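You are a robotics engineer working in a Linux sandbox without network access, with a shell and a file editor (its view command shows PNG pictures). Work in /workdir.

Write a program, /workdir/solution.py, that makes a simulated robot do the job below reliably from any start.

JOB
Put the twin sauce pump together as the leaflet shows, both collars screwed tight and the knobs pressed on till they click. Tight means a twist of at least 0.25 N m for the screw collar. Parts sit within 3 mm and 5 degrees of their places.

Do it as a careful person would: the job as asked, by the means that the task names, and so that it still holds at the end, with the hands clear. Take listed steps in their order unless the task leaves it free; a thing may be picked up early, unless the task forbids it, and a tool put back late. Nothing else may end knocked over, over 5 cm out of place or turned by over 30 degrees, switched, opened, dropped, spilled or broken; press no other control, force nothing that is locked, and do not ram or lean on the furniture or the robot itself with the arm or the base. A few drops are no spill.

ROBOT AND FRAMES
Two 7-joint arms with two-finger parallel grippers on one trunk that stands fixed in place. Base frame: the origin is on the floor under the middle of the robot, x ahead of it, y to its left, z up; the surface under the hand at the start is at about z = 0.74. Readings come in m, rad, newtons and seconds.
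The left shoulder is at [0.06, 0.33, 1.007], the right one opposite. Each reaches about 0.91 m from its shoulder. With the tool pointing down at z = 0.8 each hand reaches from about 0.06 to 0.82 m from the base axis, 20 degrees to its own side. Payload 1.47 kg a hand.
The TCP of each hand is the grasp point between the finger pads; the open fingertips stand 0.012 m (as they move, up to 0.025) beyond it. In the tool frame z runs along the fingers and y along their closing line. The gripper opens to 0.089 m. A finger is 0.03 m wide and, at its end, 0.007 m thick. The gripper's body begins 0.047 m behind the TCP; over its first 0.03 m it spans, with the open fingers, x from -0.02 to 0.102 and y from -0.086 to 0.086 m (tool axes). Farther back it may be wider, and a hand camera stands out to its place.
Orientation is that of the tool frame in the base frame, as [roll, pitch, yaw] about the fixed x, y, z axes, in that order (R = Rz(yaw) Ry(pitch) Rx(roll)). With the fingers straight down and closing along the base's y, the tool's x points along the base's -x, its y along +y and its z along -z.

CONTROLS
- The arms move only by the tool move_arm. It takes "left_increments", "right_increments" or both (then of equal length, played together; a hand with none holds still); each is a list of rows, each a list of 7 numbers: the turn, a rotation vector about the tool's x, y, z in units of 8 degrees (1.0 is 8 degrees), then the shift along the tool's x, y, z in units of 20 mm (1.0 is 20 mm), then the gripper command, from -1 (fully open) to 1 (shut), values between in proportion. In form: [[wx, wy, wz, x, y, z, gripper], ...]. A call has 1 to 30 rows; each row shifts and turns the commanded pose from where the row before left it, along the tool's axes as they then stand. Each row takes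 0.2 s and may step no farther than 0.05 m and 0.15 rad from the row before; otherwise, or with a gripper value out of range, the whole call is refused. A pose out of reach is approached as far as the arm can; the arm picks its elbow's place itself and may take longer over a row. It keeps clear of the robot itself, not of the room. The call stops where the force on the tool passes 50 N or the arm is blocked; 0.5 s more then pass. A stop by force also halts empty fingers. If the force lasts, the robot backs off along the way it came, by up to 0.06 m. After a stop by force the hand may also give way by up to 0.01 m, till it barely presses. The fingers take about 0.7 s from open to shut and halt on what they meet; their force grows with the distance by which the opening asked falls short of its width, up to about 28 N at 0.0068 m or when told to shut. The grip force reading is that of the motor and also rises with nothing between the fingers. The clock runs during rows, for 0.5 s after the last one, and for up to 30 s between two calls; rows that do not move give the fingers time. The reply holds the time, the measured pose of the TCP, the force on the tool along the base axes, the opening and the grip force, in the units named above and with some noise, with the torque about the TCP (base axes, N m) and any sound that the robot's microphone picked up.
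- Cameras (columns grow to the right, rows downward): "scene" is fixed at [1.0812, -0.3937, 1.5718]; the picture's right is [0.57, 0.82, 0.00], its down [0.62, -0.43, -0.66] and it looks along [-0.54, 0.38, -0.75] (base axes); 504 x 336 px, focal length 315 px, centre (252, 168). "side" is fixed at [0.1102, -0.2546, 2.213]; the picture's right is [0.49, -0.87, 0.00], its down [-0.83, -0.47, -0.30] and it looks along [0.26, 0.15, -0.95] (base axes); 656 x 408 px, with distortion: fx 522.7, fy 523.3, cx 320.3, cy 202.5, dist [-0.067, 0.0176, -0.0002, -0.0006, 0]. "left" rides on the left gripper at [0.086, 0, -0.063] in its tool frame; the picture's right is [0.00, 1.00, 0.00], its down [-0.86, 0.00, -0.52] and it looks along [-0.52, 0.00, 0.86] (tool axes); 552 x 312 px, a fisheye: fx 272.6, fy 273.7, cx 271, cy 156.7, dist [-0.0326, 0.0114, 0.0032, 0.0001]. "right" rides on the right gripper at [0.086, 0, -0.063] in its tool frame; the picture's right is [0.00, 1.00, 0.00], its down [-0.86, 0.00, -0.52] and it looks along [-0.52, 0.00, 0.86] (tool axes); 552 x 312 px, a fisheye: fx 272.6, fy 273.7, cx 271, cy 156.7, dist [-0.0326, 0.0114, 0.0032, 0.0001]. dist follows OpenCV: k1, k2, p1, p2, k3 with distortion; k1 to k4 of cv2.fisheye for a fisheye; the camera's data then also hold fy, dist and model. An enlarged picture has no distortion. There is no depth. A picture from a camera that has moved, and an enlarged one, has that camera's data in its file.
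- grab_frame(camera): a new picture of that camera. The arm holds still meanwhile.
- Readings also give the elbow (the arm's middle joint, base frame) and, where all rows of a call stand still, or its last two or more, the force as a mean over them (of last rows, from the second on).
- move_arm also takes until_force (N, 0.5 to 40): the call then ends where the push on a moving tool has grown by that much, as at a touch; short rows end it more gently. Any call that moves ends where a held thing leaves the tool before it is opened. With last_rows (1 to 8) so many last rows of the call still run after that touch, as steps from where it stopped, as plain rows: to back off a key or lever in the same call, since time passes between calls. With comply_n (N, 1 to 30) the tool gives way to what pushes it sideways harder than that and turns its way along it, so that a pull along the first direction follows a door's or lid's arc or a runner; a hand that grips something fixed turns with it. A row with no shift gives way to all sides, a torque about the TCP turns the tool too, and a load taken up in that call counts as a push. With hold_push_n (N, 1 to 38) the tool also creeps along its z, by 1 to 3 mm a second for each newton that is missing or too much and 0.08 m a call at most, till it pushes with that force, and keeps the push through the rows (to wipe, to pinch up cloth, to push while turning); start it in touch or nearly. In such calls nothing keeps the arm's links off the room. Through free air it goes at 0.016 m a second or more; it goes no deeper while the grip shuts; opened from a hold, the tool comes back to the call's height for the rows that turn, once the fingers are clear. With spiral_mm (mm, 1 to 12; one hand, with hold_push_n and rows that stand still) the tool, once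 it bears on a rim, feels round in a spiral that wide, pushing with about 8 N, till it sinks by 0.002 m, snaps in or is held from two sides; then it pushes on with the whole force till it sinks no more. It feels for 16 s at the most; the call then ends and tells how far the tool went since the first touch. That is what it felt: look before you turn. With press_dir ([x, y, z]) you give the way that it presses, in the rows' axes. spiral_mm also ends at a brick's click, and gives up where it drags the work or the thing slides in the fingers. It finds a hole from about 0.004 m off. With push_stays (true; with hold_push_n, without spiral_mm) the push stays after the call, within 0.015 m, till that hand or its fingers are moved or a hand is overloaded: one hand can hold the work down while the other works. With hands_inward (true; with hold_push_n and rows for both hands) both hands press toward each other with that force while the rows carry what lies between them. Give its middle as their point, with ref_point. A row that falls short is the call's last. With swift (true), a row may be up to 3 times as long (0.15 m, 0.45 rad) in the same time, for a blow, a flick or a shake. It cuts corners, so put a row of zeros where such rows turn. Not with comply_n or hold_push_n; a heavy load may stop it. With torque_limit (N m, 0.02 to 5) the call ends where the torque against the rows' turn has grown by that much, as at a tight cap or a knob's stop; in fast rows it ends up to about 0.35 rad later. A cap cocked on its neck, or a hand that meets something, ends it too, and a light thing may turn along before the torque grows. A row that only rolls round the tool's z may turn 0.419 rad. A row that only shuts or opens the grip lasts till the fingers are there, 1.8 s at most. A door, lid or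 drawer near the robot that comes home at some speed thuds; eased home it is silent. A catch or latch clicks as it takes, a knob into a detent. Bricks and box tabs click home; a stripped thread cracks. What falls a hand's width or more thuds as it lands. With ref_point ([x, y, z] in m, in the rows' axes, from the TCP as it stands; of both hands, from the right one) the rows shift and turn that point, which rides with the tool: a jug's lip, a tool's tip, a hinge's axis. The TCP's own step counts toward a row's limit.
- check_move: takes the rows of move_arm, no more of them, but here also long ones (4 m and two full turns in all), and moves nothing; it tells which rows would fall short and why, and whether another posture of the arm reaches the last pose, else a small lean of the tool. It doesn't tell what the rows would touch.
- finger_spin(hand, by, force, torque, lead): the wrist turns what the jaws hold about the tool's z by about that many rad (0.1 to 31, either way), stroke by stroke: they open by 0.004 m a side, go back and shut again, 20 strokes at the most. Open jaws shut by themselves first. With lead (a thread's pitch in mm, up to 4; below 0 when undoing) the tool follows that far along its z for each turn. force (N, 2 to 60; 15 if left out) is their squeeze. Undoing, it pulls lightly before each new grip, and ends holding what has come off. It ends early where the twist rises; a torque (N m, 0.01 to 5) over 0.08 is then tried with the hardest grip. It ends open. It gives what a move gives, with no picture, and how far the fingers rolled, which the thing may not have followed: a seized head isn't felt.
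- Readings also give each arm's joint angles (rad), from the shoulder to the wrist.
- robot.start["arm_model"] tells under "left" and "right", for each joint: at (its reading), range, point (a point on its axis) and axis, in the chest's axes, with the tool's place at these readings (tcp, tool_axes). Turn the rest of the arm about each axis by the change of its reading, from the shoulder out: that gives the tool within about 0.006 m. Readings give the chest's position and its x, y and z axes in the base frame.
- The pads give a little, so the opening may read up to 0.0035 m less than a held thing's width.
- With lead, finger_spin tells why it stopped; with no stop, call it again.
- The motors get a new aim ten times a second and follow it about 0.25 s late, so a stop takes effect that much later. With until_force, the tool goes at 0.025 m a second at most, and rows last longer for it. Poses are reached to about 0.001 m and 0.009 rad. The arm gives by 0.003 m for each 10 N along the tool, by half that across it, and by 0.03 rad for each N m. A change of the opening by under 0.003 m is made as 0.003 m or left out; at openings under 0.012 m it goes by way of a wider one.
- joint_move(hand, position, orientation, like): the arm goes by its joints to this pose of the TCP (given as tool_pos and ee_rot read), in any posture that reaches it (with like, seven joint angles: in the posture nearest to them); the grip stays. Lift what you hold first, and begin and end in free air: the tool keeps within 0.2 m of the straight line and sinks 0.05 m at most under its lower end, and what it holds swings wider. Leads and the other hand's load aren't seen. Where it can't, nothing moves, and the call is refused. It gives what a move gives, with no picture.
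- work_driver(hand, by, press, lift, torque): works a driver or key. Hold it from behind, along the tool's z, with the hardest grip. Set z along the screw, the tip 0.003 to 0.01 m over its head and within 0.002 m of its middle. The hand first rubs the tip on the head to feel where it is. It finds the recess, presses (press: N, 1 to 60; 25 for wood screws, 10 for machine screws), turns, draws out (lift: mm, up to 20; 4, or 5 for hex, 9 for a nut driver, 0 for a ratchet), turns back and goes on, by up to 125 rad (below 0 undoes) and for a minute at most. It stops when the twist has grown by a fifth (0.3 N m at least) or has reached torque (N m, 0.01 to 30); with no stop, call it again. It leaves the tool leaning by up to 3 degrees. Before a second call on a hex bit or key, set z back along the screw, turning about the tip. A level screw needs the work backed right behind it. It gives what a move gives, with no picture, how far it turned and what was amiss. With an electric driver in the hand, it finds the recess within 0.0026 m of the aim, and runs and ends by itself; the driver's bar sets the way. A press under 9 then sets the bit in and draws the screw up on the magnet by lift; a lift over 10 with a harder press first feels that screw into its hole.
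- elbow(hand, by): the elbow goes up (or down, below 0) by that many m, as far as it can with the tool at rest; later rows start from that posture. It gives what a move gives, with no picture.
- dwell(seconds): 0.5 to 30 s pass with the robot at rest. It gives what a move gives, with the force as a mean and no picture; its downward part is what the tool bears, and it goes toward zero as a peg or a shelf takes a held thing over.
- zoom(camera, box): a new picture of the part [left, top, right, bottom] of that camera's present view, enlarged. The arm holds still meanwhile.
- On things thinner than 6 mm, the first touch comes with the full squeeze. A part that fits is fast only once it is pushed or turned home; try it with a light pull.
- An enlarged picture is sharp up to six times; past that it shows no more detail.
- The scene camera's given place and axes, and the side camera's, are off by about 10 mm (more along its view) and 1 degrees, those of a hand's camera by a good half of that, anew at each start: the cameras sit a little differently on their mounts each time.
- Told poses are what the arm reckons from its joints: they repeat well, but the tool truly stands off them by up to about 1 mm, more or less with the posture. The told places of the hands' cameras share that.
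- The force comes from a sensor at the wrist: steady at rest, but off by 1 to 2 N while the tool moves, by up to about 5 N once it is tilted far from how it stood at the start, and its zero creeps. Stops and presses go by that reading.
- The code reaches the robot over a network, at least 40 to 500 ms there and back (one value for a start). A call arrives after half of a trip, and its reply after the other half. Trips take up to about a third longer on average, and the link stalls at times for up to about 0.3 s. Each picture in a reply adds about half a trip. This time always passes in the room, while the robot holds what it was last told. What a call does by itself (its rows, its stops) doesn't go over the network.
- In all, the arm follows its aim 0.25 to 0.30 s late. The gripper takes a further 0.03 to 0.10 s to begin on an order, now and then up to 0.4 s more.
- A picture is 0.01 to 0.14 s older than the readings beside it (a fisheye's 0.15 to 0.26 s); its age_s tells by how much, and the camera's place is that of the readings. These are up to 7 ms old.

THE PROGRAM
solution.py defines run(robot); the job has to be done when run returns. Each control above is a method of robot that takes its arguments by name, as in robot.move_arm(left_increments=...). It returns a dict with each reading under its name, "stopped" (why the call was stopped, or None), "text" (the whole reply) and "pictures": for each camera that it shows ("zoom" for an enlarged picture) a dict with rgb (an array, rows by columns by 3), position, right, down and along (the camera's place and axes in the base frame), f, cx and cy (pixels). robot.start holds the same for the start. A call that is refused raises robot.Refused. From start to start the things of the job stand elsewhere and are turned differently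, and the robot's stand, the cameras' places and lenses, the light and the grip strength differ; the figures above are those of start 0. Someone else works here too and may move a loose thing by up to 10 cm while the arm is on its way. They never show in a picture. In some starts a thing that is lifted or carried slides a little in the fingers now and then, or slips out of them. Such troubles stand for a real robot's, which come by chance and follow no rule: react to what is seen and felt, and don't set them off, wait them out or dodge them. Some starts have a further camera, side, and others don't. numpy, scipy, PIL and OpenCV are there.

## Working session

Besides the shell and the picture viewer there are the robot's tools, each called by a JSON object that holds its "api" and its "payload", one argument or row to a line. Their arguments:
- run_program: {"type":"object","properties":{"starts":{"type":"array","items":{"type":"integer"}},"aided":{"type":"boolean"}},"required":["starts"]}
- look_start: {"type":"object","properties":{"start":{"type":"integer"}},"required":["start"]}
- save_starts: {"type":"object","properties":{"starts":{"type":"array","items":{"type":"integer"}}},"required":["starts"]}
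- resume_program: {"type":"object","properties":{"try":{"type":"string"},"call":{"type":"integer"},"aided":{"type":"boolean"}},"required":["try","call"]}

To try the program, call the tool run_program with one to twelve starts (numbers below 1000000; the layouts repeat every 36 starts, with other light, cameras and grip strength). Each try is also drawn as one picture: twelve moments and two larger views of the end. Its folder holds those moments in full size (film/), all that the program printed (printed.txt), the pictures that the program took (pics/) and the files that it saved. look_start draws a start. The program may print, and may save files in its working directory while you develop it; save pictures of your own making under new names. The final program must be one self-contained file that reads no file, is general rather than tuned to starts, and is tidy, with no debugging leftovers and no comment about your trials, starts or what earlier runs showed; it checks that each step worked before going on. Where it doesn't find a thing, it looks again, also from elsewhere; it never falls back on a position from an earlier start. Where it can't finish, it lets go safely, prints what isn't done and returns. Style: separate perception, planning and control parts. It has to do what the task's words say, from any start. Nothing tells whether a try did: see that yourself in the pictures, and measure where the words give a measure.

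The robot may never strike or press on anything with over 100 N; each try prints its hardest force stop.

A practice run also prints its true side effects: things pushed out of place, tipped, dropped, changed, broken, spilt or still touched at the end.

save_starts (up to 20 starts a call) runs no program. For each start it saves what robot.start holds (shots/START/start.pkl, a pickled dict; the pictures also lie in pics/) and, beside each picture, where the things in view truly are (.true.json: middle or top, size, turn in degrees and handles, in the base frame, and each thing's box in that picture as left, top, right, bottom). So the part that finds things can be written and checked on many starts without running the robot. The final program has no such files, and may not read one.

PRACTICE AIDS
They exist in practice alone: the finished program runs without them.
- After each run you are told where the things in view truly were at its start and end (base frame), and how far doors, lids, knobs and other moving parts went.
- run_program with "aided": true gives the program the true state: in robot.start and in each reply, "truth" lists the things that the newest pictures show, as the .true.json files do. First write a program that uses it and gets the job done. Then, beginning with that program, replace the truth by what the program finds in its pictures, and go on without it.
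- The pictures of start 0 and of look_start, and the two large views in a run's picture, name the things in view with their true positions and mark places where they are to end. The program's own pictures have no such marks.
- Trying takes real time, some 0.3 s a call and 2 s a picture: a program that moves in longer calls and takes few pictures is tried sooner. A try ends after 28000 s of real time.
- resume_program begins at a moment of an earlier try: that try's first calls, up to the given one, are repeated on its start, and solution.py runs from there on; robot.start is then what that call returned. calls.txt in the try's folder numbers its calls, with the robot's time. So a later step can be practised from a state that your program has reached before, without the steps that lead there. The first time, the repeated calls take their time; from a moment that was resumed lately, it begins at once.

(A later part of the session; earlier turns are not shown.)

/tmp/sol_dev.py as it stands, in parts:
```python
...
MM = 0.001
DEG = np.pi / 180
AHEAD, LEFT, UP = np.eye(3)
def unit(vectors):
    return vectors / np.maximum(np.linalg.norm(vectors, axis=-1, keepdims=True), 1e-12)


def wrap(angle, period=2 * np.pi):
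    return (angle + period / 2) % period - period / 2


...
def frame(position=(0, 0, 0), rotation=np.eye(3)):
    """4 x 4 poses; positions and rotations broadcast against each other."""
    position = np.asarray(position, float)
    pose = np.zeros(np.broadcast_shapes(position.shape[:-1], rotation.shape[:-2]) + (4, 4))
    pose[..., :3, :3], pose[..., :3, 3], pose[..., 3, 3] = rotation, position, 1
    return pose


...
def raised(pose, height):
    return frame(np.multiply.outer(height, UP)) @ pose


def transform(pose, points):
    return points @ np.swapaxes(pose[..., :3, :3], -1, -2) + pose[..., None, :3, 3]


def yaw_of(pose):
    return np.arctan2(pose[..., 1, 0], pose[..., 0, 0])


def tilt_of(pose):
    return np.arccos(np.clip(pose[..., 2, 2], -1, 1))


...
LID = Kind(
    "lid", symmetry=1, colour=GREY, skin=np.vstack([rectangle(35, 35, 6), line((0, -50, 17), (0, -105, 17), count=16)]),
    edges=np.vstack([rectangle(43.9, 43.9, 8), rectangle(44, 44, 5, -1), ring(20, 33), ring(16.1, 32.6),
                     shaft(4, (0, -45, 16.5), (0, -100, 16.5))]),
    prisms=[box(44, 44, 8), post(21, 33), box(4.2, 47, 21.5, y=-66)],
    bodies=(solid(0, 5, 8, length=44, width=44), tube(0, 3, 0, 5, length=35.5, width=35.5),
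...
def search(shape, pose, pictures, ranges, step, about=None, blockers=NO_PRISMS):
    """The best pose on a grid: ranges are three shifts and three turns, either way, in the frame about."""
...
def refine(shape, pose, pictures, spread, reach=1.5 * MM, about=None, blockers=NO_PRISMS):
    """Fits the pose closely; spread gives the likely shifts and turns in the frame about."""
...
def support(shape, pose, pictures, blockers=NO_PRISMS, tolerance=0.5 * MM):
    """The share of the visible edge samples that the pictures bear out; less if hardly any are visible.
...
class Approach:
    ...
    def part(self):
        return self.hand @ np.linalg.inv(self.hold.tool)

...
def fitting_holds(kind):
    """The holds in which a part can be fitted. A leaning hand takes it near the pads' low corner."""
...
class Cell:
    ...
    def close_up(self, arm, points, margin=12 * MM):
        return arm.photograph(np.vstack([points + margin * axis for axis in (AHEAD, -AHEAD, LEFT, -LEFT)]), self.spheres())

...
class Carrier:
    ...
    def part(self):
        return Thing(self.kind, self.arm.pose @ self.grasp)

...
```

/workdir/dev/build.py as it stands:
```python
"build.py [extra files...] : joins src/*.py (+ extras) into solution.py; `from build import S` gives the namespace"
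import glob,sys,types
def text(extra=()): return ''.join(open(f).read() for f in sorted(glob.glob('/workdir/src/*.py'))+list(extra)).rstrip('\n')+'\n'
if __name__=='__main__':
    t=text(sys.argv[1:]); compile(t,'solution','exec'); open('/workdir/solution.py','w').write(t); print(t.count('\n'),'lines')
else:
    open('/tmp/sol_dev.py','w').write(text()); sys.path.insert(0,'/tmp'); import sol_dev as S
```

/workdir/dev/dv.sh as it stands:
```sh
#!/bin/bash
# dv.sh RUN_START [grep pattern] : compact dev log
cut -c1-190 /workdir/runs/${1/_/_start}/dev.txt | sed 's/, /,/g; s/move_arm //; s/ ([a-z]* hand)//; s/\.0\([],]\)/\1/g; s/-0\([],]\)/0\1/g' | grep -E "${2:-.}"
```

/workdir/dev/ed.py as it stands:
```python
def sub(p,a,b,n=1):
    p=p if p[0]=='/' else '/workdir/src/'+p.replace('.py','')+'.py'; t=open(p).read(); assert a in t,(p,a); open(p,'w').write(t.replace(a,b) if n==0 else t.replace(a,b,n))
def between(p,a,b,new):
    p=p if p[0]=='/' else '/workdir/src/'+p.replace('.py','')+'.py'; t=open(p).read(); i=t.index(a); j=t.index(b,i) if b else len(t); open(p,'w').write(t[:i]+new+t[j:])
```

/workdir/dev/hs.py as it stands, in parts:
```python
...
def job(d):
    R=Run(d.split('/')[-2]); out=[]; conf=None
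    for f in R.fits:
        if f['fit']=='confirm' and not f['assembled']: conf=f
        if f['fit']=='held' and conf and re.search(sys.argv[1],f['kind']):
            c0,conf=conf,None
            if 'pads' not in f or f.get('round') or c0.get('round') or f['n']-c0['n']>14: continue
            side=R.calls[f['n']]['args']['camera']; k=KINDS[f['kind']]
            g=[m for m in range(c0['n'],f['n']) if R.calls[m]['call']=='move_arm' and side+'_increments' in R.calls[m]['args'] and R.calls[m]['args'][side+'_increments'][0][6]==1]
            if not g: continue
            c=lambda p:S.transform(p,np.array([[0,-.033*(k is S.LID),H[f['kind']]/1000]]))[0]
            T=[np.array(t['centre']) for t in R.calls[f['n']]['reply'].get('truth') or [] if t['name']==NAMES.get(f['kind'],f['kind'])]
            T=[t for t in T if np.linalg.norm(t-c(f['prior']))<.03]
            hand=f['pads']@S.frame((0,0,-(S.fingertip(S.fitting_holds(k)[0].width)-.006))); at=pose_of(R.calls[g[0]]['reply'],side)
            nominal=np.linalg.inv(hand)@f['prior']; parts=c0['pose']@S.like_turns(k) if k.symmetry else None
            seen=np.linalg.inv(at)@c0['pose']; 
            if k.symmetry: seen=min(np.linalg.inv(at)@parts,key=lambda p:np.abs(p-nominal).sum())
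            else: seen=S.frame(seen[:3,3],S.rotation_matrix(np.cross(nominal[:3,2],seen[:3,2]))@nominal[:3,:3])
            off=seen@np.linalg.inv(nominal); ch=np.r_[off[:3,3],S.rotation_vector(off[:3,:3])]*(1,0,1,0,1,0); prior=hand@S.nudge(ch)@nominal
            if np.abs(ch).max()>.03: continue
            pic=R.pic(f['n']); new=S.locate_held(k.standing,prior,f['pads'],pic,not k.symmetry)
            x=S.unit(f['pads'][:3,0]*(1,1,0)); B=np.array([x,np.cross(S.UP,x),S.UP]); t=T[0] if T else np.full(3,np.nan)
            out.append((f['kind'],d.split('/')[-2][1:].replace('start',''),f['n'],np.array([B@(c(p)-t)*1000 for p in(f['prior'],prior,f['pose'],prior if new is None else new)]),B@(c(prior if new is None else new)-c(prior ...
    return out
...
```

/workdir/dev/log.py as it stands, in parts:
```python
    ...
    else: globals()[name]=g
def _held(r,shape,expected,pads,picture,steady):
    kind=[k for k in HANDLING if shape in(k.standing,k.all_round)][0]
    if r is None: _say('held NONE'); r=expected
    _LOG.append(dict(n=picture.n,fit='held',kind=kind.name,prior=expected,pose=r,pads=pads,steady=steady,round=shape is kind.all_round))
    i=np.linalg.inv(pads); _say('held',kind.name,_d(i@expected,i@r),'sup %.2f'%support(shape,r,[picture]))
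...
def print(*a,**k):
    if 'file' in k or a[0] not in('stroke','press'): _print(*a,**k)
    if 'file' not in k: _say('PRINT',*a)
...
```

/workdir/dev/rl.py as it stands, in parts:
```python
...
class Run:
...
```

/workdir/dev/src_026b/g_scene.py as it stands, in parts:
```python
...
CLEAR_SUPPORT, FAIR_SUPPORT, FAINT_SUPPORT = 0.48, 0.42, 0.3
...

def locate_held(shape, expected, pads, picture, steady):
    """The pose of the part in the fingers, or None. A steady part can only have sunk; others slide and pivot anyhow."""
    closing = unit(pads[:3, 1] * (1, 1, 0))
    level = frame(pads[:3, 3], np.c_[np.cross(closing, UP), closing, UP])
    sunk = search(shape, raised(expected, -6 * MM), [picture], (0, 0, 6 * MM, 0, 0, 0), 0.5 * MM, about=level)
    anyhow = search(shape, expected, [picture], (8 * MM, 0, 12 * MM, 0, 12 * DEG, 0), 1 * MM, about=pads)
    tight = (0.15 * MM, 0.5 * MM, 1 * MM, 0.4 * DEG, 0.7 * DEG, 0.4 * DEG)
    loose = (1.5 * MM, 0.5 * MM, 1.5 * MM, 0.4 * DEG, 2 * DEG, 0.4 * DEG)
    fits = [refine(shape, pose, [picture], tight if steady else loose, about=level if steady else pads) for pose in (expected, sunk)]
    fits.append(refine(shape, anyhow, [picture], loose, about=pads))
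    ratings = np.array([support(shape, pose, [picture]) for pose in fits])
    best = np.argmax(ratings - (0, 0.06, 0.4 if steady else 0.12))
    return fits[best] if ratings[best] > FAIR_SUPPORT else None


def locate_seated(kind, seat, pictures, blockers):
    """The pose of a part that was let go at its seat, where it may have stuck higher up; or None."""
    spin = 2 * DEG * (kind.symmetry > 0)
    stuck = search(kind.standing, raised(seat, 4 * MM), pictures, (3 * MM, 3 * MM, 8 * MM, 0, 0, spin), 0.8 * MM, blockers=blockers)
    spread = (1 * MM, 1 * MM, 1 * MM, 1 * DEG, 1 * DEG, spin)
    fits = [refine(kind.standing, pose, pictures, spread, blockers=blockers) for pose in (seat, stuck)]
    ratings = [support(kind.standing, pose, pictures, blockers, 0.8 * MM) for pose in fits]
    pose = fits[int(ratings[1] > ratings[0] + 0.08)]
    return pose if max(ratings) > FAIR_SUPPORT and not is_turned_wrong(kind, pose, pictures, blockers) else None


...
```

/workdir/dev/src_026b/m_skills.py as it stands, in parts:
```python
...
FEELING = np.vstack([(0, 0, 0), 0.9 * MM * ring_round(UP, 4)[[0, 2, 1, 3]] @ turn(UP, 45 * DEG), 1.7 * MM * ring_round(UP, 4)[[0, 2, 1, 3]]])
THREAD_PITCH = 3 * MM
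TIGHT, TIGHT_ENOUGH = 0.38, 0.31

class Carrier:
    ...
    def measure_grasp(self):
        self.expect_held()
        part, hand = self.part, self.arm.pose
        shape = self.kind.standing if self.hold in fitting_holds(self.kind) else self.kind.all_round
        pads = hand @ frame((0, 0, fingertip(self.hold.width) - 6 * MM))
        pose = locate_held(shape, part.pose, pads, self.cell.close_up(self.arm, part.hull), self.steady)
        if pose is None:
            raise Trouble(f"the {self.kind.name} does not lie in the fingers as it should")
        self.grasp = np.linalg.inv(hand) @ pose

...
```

```bash
cd /workdir/dev; export OMP_NUM_THREADS=1 OPENBLAS_NUM_THREADS=1; cat ed.py; python3 - <<'E'
from ed import *
between('g_scene','def locate_held','def locate_seated','''def locate_held(shape, expected, pads, picture, steady, roll):
    """The pose of the part in the fingers, or None.

    A steady part can only have sunk; others slide and pivot anyhow, and may have turned about their own axis by the roll.
    """
    closing = unit(pads[:3, 1] * (1, 1, 0))
    level = frame((*expected[:2, 3], pads[2, 3]), np.c_[np.cross(closing, UP), closing, UP])
    sunk = search(shape, raised(expected, -6 * MM), [picture], (0, 0, 6 * MM, 0, 0, roll), 0.5 * MM, about=level)
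    anyhow = search(shape, expected, [picture], (8 * MM, 0, 12 * MM, 0, 12 * DEG, 0), 1 * MM, about=pads)
    anyhow = search(shape, anyhow, [picture], (0, 0, 0, 0, 0, roll), 0.5 * MM)
    tight = (0.15 * MM, 0.5 * MM, 1 * MM, 0.4 * DEG, 0.7 * DEG, 0.4 * DEG)
    loose = (1.5 * MM, 0.5 * MM, 1.5 * MM, 0.4 * DEG, 2 * DEG, 0.4 * DEG + roll / 10)
    fits = [refine(shape, pose, [picture], spread, about=level if spread is tight or roll else pads)
            for pose, spread in ((expected, tight if steady else loose), (sunk, tight if steady else loose), (anyhow, loose))]
    ratings = np.array([support(shape, pose, [picture]) for pose in fits])
    best = np.argmax(ratings - (0, 0.06, 0.4 if steady else 0.12))
    return fits[best] if ratings[best] > FAIR_SUPPORT else None


''')
sub('m_skills','''        shape = self.kind.standing if self.hold in fitting_holds(self.kind) else self.kind.all_round
''','''        from_above = self.hold in fitting_holds(self.kind)
        shape = self.kind.standing if from_above else self.kind.all_round
        roll = NECK_ROLL if from_above and self.kind is LID else 0.0
''')
sub('m_skills','self.cell.close_up(self.arm, part.hull), self.steady)','self.cell.close_up(self.arm, part.hull), self.steady, roll)')
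sub('m_skills','''THREAD_PITCH = 3 * MM
''','''NECK_ROLL = 20 * DEG  # How far a lid may turn in the fingers, which hold it by its round neck.
THREAD_PITCH = 3 * MM
''')
E
sed -n '/^def locate_held/,/^def locate_seated/p' ../src/g_scene.py | tail -8
sed -i 's/def _held(r,shape,expected,pads,picture,steady):/def _held(r,shape,expected,pads,picture,steady,roll):/' log.py
cat > ly.py <<'E'
"held lid: yaw and place errors against truth, logged fit and new fit"
from rl import *
import sys
from multiprocessing import Pool
def job(d):
    R=Run(d.split('/')[-2]); out=[]
    for f in R.fits:
        if f['fit']=='held' and f['kind']=='lid' and 'pads' in f and not f.get('round'):
            c=lambda p:S.transform(p,np.array([[0,-.033,.0164]]))[0]
            T=[t for t in R.calls[f['n']]['reply'].get('truth') or [] if t['name']=='spout lid' and np.linalg.norm(t['centre']-c(f['prior']))<.03]
            if not T: continue
            pic=R.pic(f['n']); new=S.locate_held(S.LID.standing,f['prior'],f['pads'],pic,False,S.NECK_ROLL)
            e=lambda p:np.r_[(c(p)-T[0]['centre'])*1000,np.degrees(S.wrap(S.yaw_of(p)-np.radians(T[0]['yaw']))),np.degrees(S.tilt_of(p)),S.support(S.LID.standing,p,[pic])]
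            out.append((d.split('/')[-2],f['n'],e(f['pose']),e(f['prior'] if new is None else new),new is None))
    return out
with Pool(2) as pool: O=sum(pool.map(job,sorted(sum((glob.glob(f'/workdir/runs/{r}_start*/log.pkl') for r in sys.argv[1:]),[])),1),[])
np.set_printoptions(suppress=True,precision=2)
for i in(2,3): E=np.array([o[i] for o in O]); print(len(E),np.median(E,0),E.std(0))
for o in O:
    if abs(o[2][3])>1.3 or abs(o[3][3])>1.3 or o[4] or o[3][5]<.55: print(*o)
E
python3 ly.py 025 026 027
```

```text
def sub(p,a,b,n=1):
    p=p if p[0]=='/' else '/workdir/src/'+p.replace('.py','')+'.py'; t=open(p).read(); assert a in t,(p,a); open(p,'w').write(t.replace(a,b) if n==0 else t.replace(a,b,n))
def between(p,a,b,new):
    p=p if p[0]=='/' else '/workdir/src/'+p.replace('.py','')+'.py'; t=open(p).read(); i=t.index(a); j=t.index(b,i) if b else len(t); open(p,'w').write(t[:i]+new+t[j:])
    fits = [refine(shape, pose, [picture], spread, about=level if spread is tight or roll else pads)
            for pose, spread in ((expected, tight if steady else loose), (sunk, tight if steady else loose), (anyhow, loose))]
    ratings = np.array([support(shape, pose, [picture]) for pose in fits])
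    best = np.argmax(ratings - (0, 0.06, 0.4 if steady else 0.12))
    return fits[best] if ratings[best] > FAIR_SUPPORT else None


def locate_seated(kind, seat, pictures, blockers):
72 [-0.35 -0.08  0.8  -0.1   0.54  0.72] [0.7  0.74 0.61 1.45 0.67 0.12]
72 [-0.36  0.07  0.75 -0.18  0.54  0.74] [0.66 0.55 0.62 0.75 0.77 0.09]
026_start23 153 [ 0.33  0.58 -1.42  0.54  1.61  0.59] [ 0.38  0.55 -1.44  0.43  1.61  0.54] False
027_start30 191 [ 0.33  0.3  -0.1   0.71  0.84  0.49] [ 0.35  0.33 -0.12  0.78  0.85  0.5 ] False
027_start9 178 [ 0.87 -2.25  0.56  3.83  0.83  0.61] [ 0.44 -0.89  0.18  0.58  0.43  0.82] False
027_start9 200 [ 1.33 -0.18  1.27  4.18  0.96  0.5 ] [ 1.33 -0.08  1.17  4.02  0.82  0.49] False
027_start9 222 [ 0.85 -0.8  -0.47  3.72  0.58  0.47] [ 0.85 -0.75 -0.42  3.61  0.52  0.46] False
027_start9 247 [-0.97 -0.82  1.01  4.6   0.59  0.28] [-0.49 -0.25 -0.07  0.26  4.11  0.82] False
027_start9 294 [ 0.34 -2.65  1.09  3.98  1.79  0.43] [ 0.26  0.38  0.86 -1.32  1.93  0.74] False
027_start9 316 [ 0.75 -1.96  1.09  4.56  0.47  0.53] [ 0.3  -0.62  0.23  0.29  1.54  0.83] False
027_start9 338 [ 0.87 -1.88  1.31  5.02  0.82  0.48] [ 0.73  0.95  1.3  -0.97  0.65  0.74] False
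027_start9 363 [-1.62 -0.65  1.59  4.94  1.91  0.33] [-0.32  0.15  0.56 -0.    0.61  0.63] False
```

```bash
cd /workdir/dev; export OMP_NUM_THREADS=1 OPENBLAS_NUM_THREADS=1; python3 - <<'E'
from ed import *
between('g_scene','    fits = [refine(shape, pose, [picture], spread, about=level if spread is tight','    ratings = np.array([support(shape, pose, [picture]) for pose in fits])','''    pivot = level if steady or roll else pads
    fits = [refine(shape, pose, [picture], tight if steady else loose, about=pivot) for pose in (expected, sunk)]
    fits.append(refine(shape, anyhow, [picture], loose, about=pivot))
''')
E
sed -i 's/pic,not k.symmetry)/pic,not k.symmetry,S.NECK_ROLL*(k is S.LID))/' hs.py
./dv.sh 027_27 | grep -B6 -A8 -E "REFUSED|Trouble"; echo ======; ./dv.sh 027_33 | grep -B4 -A8 -E "Trouble"; echo =====;  ./dv.sh 027_34 | grep -B4 -A8 -E "Trouble"
```

```text
[285] held spring d[-0.4,-0.3,-0.4] r[0.1,-0.7,0] sup 0.64
[288] insert True d[0.3,-0.1,-0.1] r[0,-0.1,0] F [-0.3,-0.2,-0.2] sway [0,0]
[293] inbarrel spring True
[293] PLAN spring left w21 lean 10 cost 0.1/0.0 open 39/39 lift 0.11/0.07 clock 554.4
[297] confirm barrel True d[0.2,0,0] r[0,0,0] sup 1.00
[302] confirm spring True d[-0.6,-0.6,0] r[0,0,0] sup 0.77
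[306] REFUSED joint_move was refused: it found no way there; nothing moved [-1.5,-0.3,1.44,2.28,0.17,0.99,1.92] [0.49,0.43,0,1.25,-0.13,1.34,0.81]
[310] held spring d[-1.2,-0.2,0.2] r[-0.2,-2.2,0] sup 0.69
[313]    left STOP row 9: touch [] ([682.5,41.7,920.5],[0.9,-0.1,-1.2],[0.01,0.11,0],21.7)
[315] insert True d[-0.6,-0.6,1.8] r[-0.3,-0.2,0.1] F [0.1,0,0.2] sway [0,0]
[320] inbarrel spring True
[320] PLAN plunger right w12 lean 0 cost 0.0/0.0 open 30/30 lift 0.11/0.07 clock 599.7
[324] confirm barrel True d[0.1,-0.1,0] r[0,0,0] sup 0.76
[328] confirm plunger True d[1.1,-0.6,0] r[0,0,0] sup 0.76
[335] held plunger d[-0.5,0,3.7] r[0.1,-0.5,0] sup 0.71
--
[481] PRINT press [563.1  29.9 951.2] [-1.1  1.4 15.7]
[485] seated knob 1 d[-0.6,-0.2,0] r[0.1,-0.2,0] sup 0.70
[485] PLAN knob right w34 lean 20 cost 0.0/0.0 open 52/52 lift 0.05/0.05 clock 963.2
[489] confirm plunger True d[-1.3,0,0] r[0,0,0] sup 0.72
[494] confirm knob True d[-0.2,0.1,0] r[0,0,0] sup 0.90
[498]    right STOP row 5: the held thing left the tool [] ([793.9,-428.7,820.1],[0.7,-1.6,-0.9],[0.26,0.07,0.1],0.0)
[498] PRINT Trouble: a free move was stopped: stopped in row 5: the held thing left the tool; the commanded pose is now the measured one
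[511] update leaflet[789,-105] rack[449,101] rack[470,-273] knob[796,-430] missing [] height 740.4
[523] recognise knob True 4 [795.8,-430.3,9.4] t0 foot0 from t0 sup 0.96 ev 53 err 550
[523] PLAN knob right w34 lean 20 cost 0.0/0.0 open 52/52 lift 0.05/0.05 clock 1025.4
[526] confirm plunger True d[-0.3,-0.1,0] r[0,0,0] sup 0.70
[531] confirm knob True d[0.1,0.1,0] r[0,0,0] sup 0.92
[539] held knob d[-0.2,-0.2,0.6] r[0,-0.2,0] sup 0.92
[542] insert True d[0.4,0.1,-1.8] r[-0.1,0.1,0.1] F [0.5,-1.1,0.3] sway [0,0]
[543] PRINT press [679.4  40.5 954.5] [ 0.  -1.4  3. ]
======
[477] confirm plunger True d[-0.6,-1.4,0] r[0,0,0] sup 0.65
[481] confirm knob True d[0.3,-0.6,0] r[0,0,0] sup 0.88
[486]   TRUTH new push knob [596,164,753] -101.0 [34,34,19]
[486]    joint_move left STOP stopped: the held thing left the tool [] ([610,255,871.9],[-0.3,-2.7,0.9],[0.19,0,0.02],0.0)
[486] PRINT Trouble: a free move was stopped: stopped: the held thing left the tool; the commanded pose is now the measured one
[487]   TRUTH new push knob [595,162,749] -99.0 [34,34,19]
[499] update leaflet[792,-111] rack[450,-199] rack[443,115] knob[595,162] missing [] height 740.0
[511] recognise knob True 4 [594.9,162.1,9] t0 foot-0 from t0 sup 1.00 ev 54 err 0
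[511] PLAN knob right w34 lean 20 cost 0.0/0.0 open 52/52 lift 0.05/0.05 clock 1039.8
[515] confirm plunger True d[-0.7,0.3,0] r[0,0,0] sup 0.72
[519] confirm knob True d[-1,-0.1,0] r[0,0,0] sup 0.88
[521]   TRUTH new push knob [677,109,749] -89.0 [34,34,19]
[524] PRINT Trouble: the fingers do not hold the knob
[537] update leaflet[792,-111] rack[450,-199] rack[443,115] knob[677,109] missing [] height 740.0
[549] recognise knob True 4 [677.3,108.7,9] t0 foot-0 from t0 sup 0.99 ev 52 err 0
[549] PLAN knob left w34 lean 20 cost 0.0/0.0 open 52/52 lift 0.05/0.05 clock 1116.6
[553] confirm plunger True d[0.8,-0.2,0] r[0,0,0] sup 0.66
[558] confirm knob True d[-0.2,0.1,0] r[0,0,0] sup 0.89
[566] held knob d[0.1,0.1,-0.7] r[0.2,-0.4,0.1] sup 0.78
[569] insert True d[0.4,-0.4,-0.4] r[-0.1,-0.2,-0.1] F [0.7,0.4,2.6] sway [0,0]
[570] PRINT press [686.6 -20.  953.4] [0.1 0.8 5.7]
=====
[140] confirm brown tub True d[0.9,0,0] r[0,0,0.1] sup 0.59
[144] confirm lid True d[-0.1,-0.4,0] r[0,0,-0.1] sup 0.69
[148]   TRUTH new spout lid [694,-461,756] 38.0 [88,154,33]
[148]    right STOP row 11: the held thing left the tool [] ([674.1,-457.5,895.8],[-0.3,0.5,0],[-0.08,-0.03,0],0.0)
[148] PRINT Trouble: a free move was stopped: stopped in row 11: the held thing left the tool; the commanded pose is now the measured one
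[161] update leaflet[795,32] rack[424,188] rack[434,-215] lid[712,373] barrel[447,109] barrel[443,-438] collar[536,-236] collar[529,416] knob[798,-304] knob[740,216] ball[434,-215
[173] recognise lid True 4 [673.6,-434.6,6.4] t0 foot-0 from t0 sup 0.66 ev 99 err 19
[173] PLAN lid right w42 lean 0 cost 0.0/0.0 open 60/60 lift 0.14/0.05 clock 392.1
[176] confirm brown tub True d[0.3,0.2,0] r[0,0,0.1] sup 0.59
[180] confirm lid True d[0.1,-0.4,0] r[0,0,-0.1] sup 0.73
[187] held lid d[-1,-0.3,-0.7] r[0.2,-0.6,0.1] sup 0.78
[190]    right STOP row 11: touch [] ([650,-99.9,875.7],[-0.4,0.5,0.3],[-0.09,-0.05,0.01],42.0)
[190] insert True d[0.3,0.4,0.3] r[0.1,0.2,-0.1] F [-0.4,0.5,0.3] sway [0,0]
```

```bash
cd /workdir/dev; export OMP_NUM_THREADS=1 OPENBLAS_NUM_THREADS=1; timeout 560 python3 hs.py . 027
```

```text
drip  12 x 0.0±0.5 0.0±0.5 0.1±0.4 0.1±0.4 | y 0.0±0.5 0.0±0.4 | z -0.0±1.0 0.3±0.6 0.3±0.6 sup 0.83 min 0.57
red t 12 x -0.1±0.7 -0.1±0.7 -0.1±0.6 -0.1±0.6 | y 0.1±0.4 -0.2±0.4 | z 0.0±0.5 0.1±0.6 0.1±0.6 sup 0.80 min 0.59
brown 12 x -0.3±0.9 -0.3±0.9 -0.2±0.5 -0.2±0.5 | y -0.0±0.7 -0.1±0.7 | z 0.2±0.5 0.7±0.7 0.7±0.7 sup 0.83 min 0.56
lid 27 x -0.5±0.9 -0.5±0.9 -0.3±0.7 -0.3±0.6 | y -0.1±0.5 0.0±0.5 | z 0.1±0.5 0.9±0.5 0.8±0.5 sup 0.72 min 0.49
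barre 24 x -0.0±0.6 -0.0±0.6 0.0±0.6 0.0±0.6 | y -0.0±0.4 -0.2±0.4 | z 0.1±0.5 0.6±0.6 0.6±0.6 sup 0.89 min 0.64
ball 24 x -0.2±0.6 -0.2±0.6 0.0±0.6 0.0±0.6 | y -0.0±0.5 -0.0±0.4 | z -0.3±0.7 0.3±0.6 0.3±0.6 sup 0.98 min 0.84
sprin 24 x 0.2±0.5 0.2±0.5 0.1±0.5 0.1±0.5 | y -0.2±0.5 0.0±0.5 | z 0.2±0.9 0.0±2.0 0.0±2.0 sup 0.70 min 0.45
plung 24 x 0.3±0.8 0.3±0.8 0.2±0.7 0.2±0.7 | y 0.1±0.5 0.1±0.5 | z 0.0±2.2 0.6±1.2 0.6±1.2 sup 0.75 min 0.59
colla 12 x -0.4±0.9 -0.4±0.9 -0.3±0.7 -0.3±0.7 | y 0.2±0.4 0.2±0.4 | z -0.5±1.2 0.6±0.7 0.6±0.7 sup 0.78 min 0.68
knob 12 x -0.2±0.8 -0.2±0.8 -0.2±0.8 -0.2±0.8 | y -0.1±0.5 -0.1±0.4 | z -0.7±0.9 -0.2±0.6 -0.2±0.6 sup 0.83 min 0.71
   ball 27_1 258 err [-0.7 -0.4  1.5] moved [0.6 0.2 3.3] 1.00
   spring 27_12 309 err [-0.6  0.  -9.1] moved [-0.1  0.2 -9.4] 0.72
   ball 27_2 270 err [ 0.2 -0.2  2.3] moved [ 0.4 -0.9  2.6] 1.00
   plunger 27_27 335 err [-1.3 -0.4 -3.6] moved [-0.2 -0.  -3.7] 0.70
   knob 27_27 474 err [-2.1  0.  -0.1] moved [ 0.1 -0.1 -2.2] 0.77
   lid 27_30 191 err [-0.3 -0.3 -0.1] moved [ 0.2 -0.   0.3] 0.49
   ball 27_30 276 err [ 1.  -0.3  0.9] moved [0.6 0.3 2.6] 0.92
   plunger 27_33 349 err [0.8 0.6 1.5] moved [ 0.1  0.1 -9.3] 0.63
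   collar 27_34 449 err [0.8 0.1 1.1] moved [-0.4 -0.2  5.3] 0.86
   drip tray 27_6 90 err [ 0.2  0.2 -1. ] moved [-0.5 -0.4 -4.3] 0.73
   spring 27_6 307 err [-0.7  0.5 -2.7] moved [-0.1 -0.1 -0.1] 0.45
   collar 27_6 372 err [nan nan nan] moved [ 1.7 -0.1  7.5] 1.00
   lid 27_9 178 err [-0.7 -0.7  0.2] moved [2.1 0.7 0.1] 0.82
   lid 27_9 294 err [ 0.4 -0.1  0.9] moved [ 3.1  0.6 -0.5] 0.74
   plunger 27_9 586 err [ 0.7  0.8 -3.1] moved [-0.3  0.3 -2.6] 0.59
```

```bash
cd /workdir/dev; for f in ../runs/027*/dev.txt; do echo -n "$(basename $(dirname $f)): "; grep -B2 screwed $f | grep stroke | awk '{printf "%s/%s/%s  ",$4,$5,$6}'; echo -n " | n strokes $(grep -c stroke $f) | "; grep -oE "heard[^]]*" $f | sed 's/heard: //' | sort | uniq -c | tr '\n' ';' | cut -c1-200; echo; done; python3 build.py log.py
```

```text
027_start1:  | n strokes 12 |       2 snap';

027_start10:  | n strokes 13 |       2 snap';

027_start12:  | n strokes 12 |       2 snap';

027_start2:  | n strokes 12 |       2 snap';

027_start21:  | n strokes 13 |       2 snap';

027_start27:  | n strokes 13 |       2 snap';

027_start30:  | n strokes 12 |       2 snap';

027_start33:  | n strokes 13 |       2 snap';

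027_start34:  | n strokes 12 |       2 snap';

027_start35:  | n strokes 12 |       2 snap';

027_start6:  | n strokes 12 |       2 snap';

027_start9:  | n strokes 14 |       2 snap';

2575 lines
```

View /workdir/runs/027_start30/film.png

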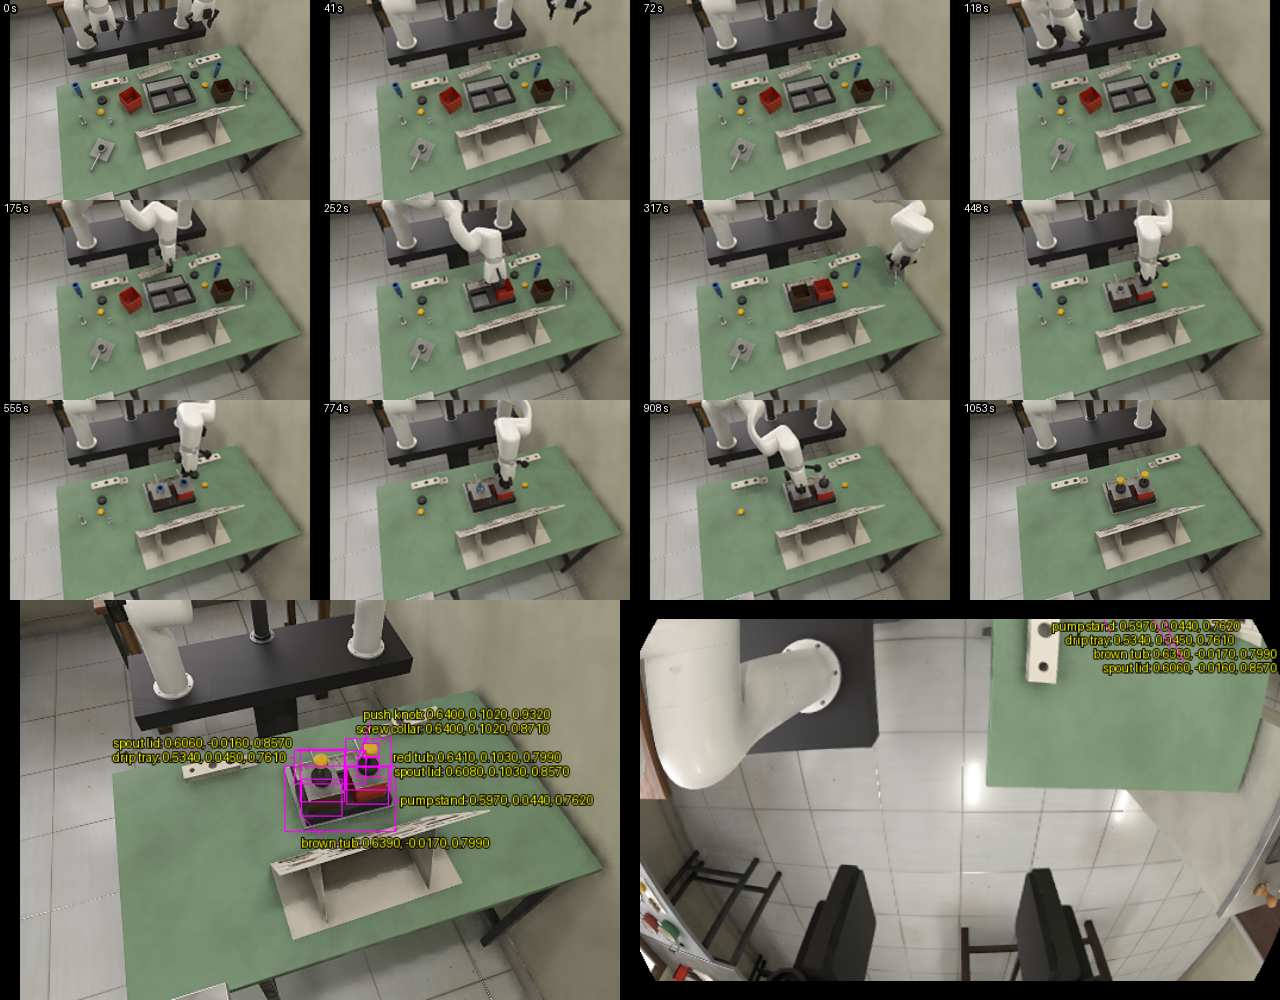

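```bash
cd /workdir/dev; for f in ../runs/027*/dev.txt; do echo -n "$(basename $(dirname $f)): "; grep -E "stroke|seated collar" $f | awk '{ if ($2=="seated") printf " | "; else printf "%s/%s ",$4,$6}'; echo; done
```

```text
027_start1: 2.62/0.041 2.62/0.03 2.62/0.03 2.62/0.04 2.27/0.009 0.03/0.001  | 2.62/0.039 2.62/0.04 2.62/0.03 2.62/0.03 2.28/0.03 0.04/-0.01  | 
027_start10: 2.62/0.039 2.62/0.039 2.62/0.029 2.62/0.03 2.34/0.03 0.03/-0.019  | 2.27/0.014 2.27/0.022 2.27/0.001 2.27/0.012 2.27/0.042 1.41/0.052 0.04/-0.038  | 
027_start12: 2.62/0.04 2.62/0.029 2.62/0.009 2.62/0.01 2.32/-0.01 0.01/0.02  | 2.62/-0.012 2.62/0.04 2.62/0.02 2.62/-0.01 2.32/0.019 0.27/0.0  | 
027_start2: 2.62/0.011 2.62/0.009 2.62/-0.003 2.62/0.017 2.31/0.03 0.03/-0.01  | 2.62/0.059 2.62/0.031 2.62/0.042 2.62/0.03 2.29/0.001 0.03/0.009  | 
027_start21: 2.62/0.039 2.62/0.02 2.62/0.02 2.62/0.0 2.32/0.019 0.02/0.01  | 2.62/-0.061 2.62/-0.048 2.62/-0.051 2.62/-0.08 2.62/-0.079 2.33/-0.131 0.25/-0.011  | 
027_start27: 2.62/0.019 2.62/0.01 2.62/0.01 2.62/0.05 2.37/-0.009 0.21/0.041  | 2.44/0.026 2.44/0.001 2.44/0.002 2.44/0.052 2.44/0.032 0.58/0.001 0.02/-0.01  | 
027_start30: 2.62/0.019 2.62/0.03 2.62/0.04 2.62/0.021 2.45/-0.008 0.05/0.01  | 2.62/-0.001 2.62/0.023 2.62/-0.004 2.62/0.022 2.38/-0.011 0.04/-0.019  | 
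027_start33: 2.62/0.04 2.62/-0.01 2.62/0.009 2.62/0.029 2.32/-0.029 0.03/0.03  | 2.27/-0.011 2.27/-0.036 2.27/-0.042 2.27/0.014 2.27/-0.033 1.39/0.024 0.09/-0.014  | 
027_start34: 2.62/0.041 2.62/0.031 2.62/0.041 2.62/0.029 2.45/-0.009 0.04/-0.0  | 2.62/0.046 2.62/0.057 2.62/0.057 2.62/0.038 2.3/0.019 0.04/-0.01  | 
027_start35: 2.62/0.045 2.62/0.039 2.62/0.039 2.62/0.0 2.53/0.02 0.04/0.05  | 2.62/0.088 2.62/0.048 2.62/0.108 2.62/0.059 2.57/0.058 0.03/0.031  | 
027_start6: 2.62/0.021 2.62/0.062 2.62/0.11 2.62/0.125 2.31/-0.04 0.21/-0.001  | 2.62/0.062 2.62/0.02 2.62/0.031 2.62/0.03 2.31/0.001 0.03/0.041  | 
027_start9: 2.62/0.053 2.62/0.044 2.62/0.064 2.62/0.095 2.3/0.054 0.05/-0.012  | 2.09/-0.122 2.09/-0.132 2.09/-0.131 2.09/-0.132 2.09/-0.142 2.09/-0.13 0.22/-0.049 0.25/0.024  | 
```

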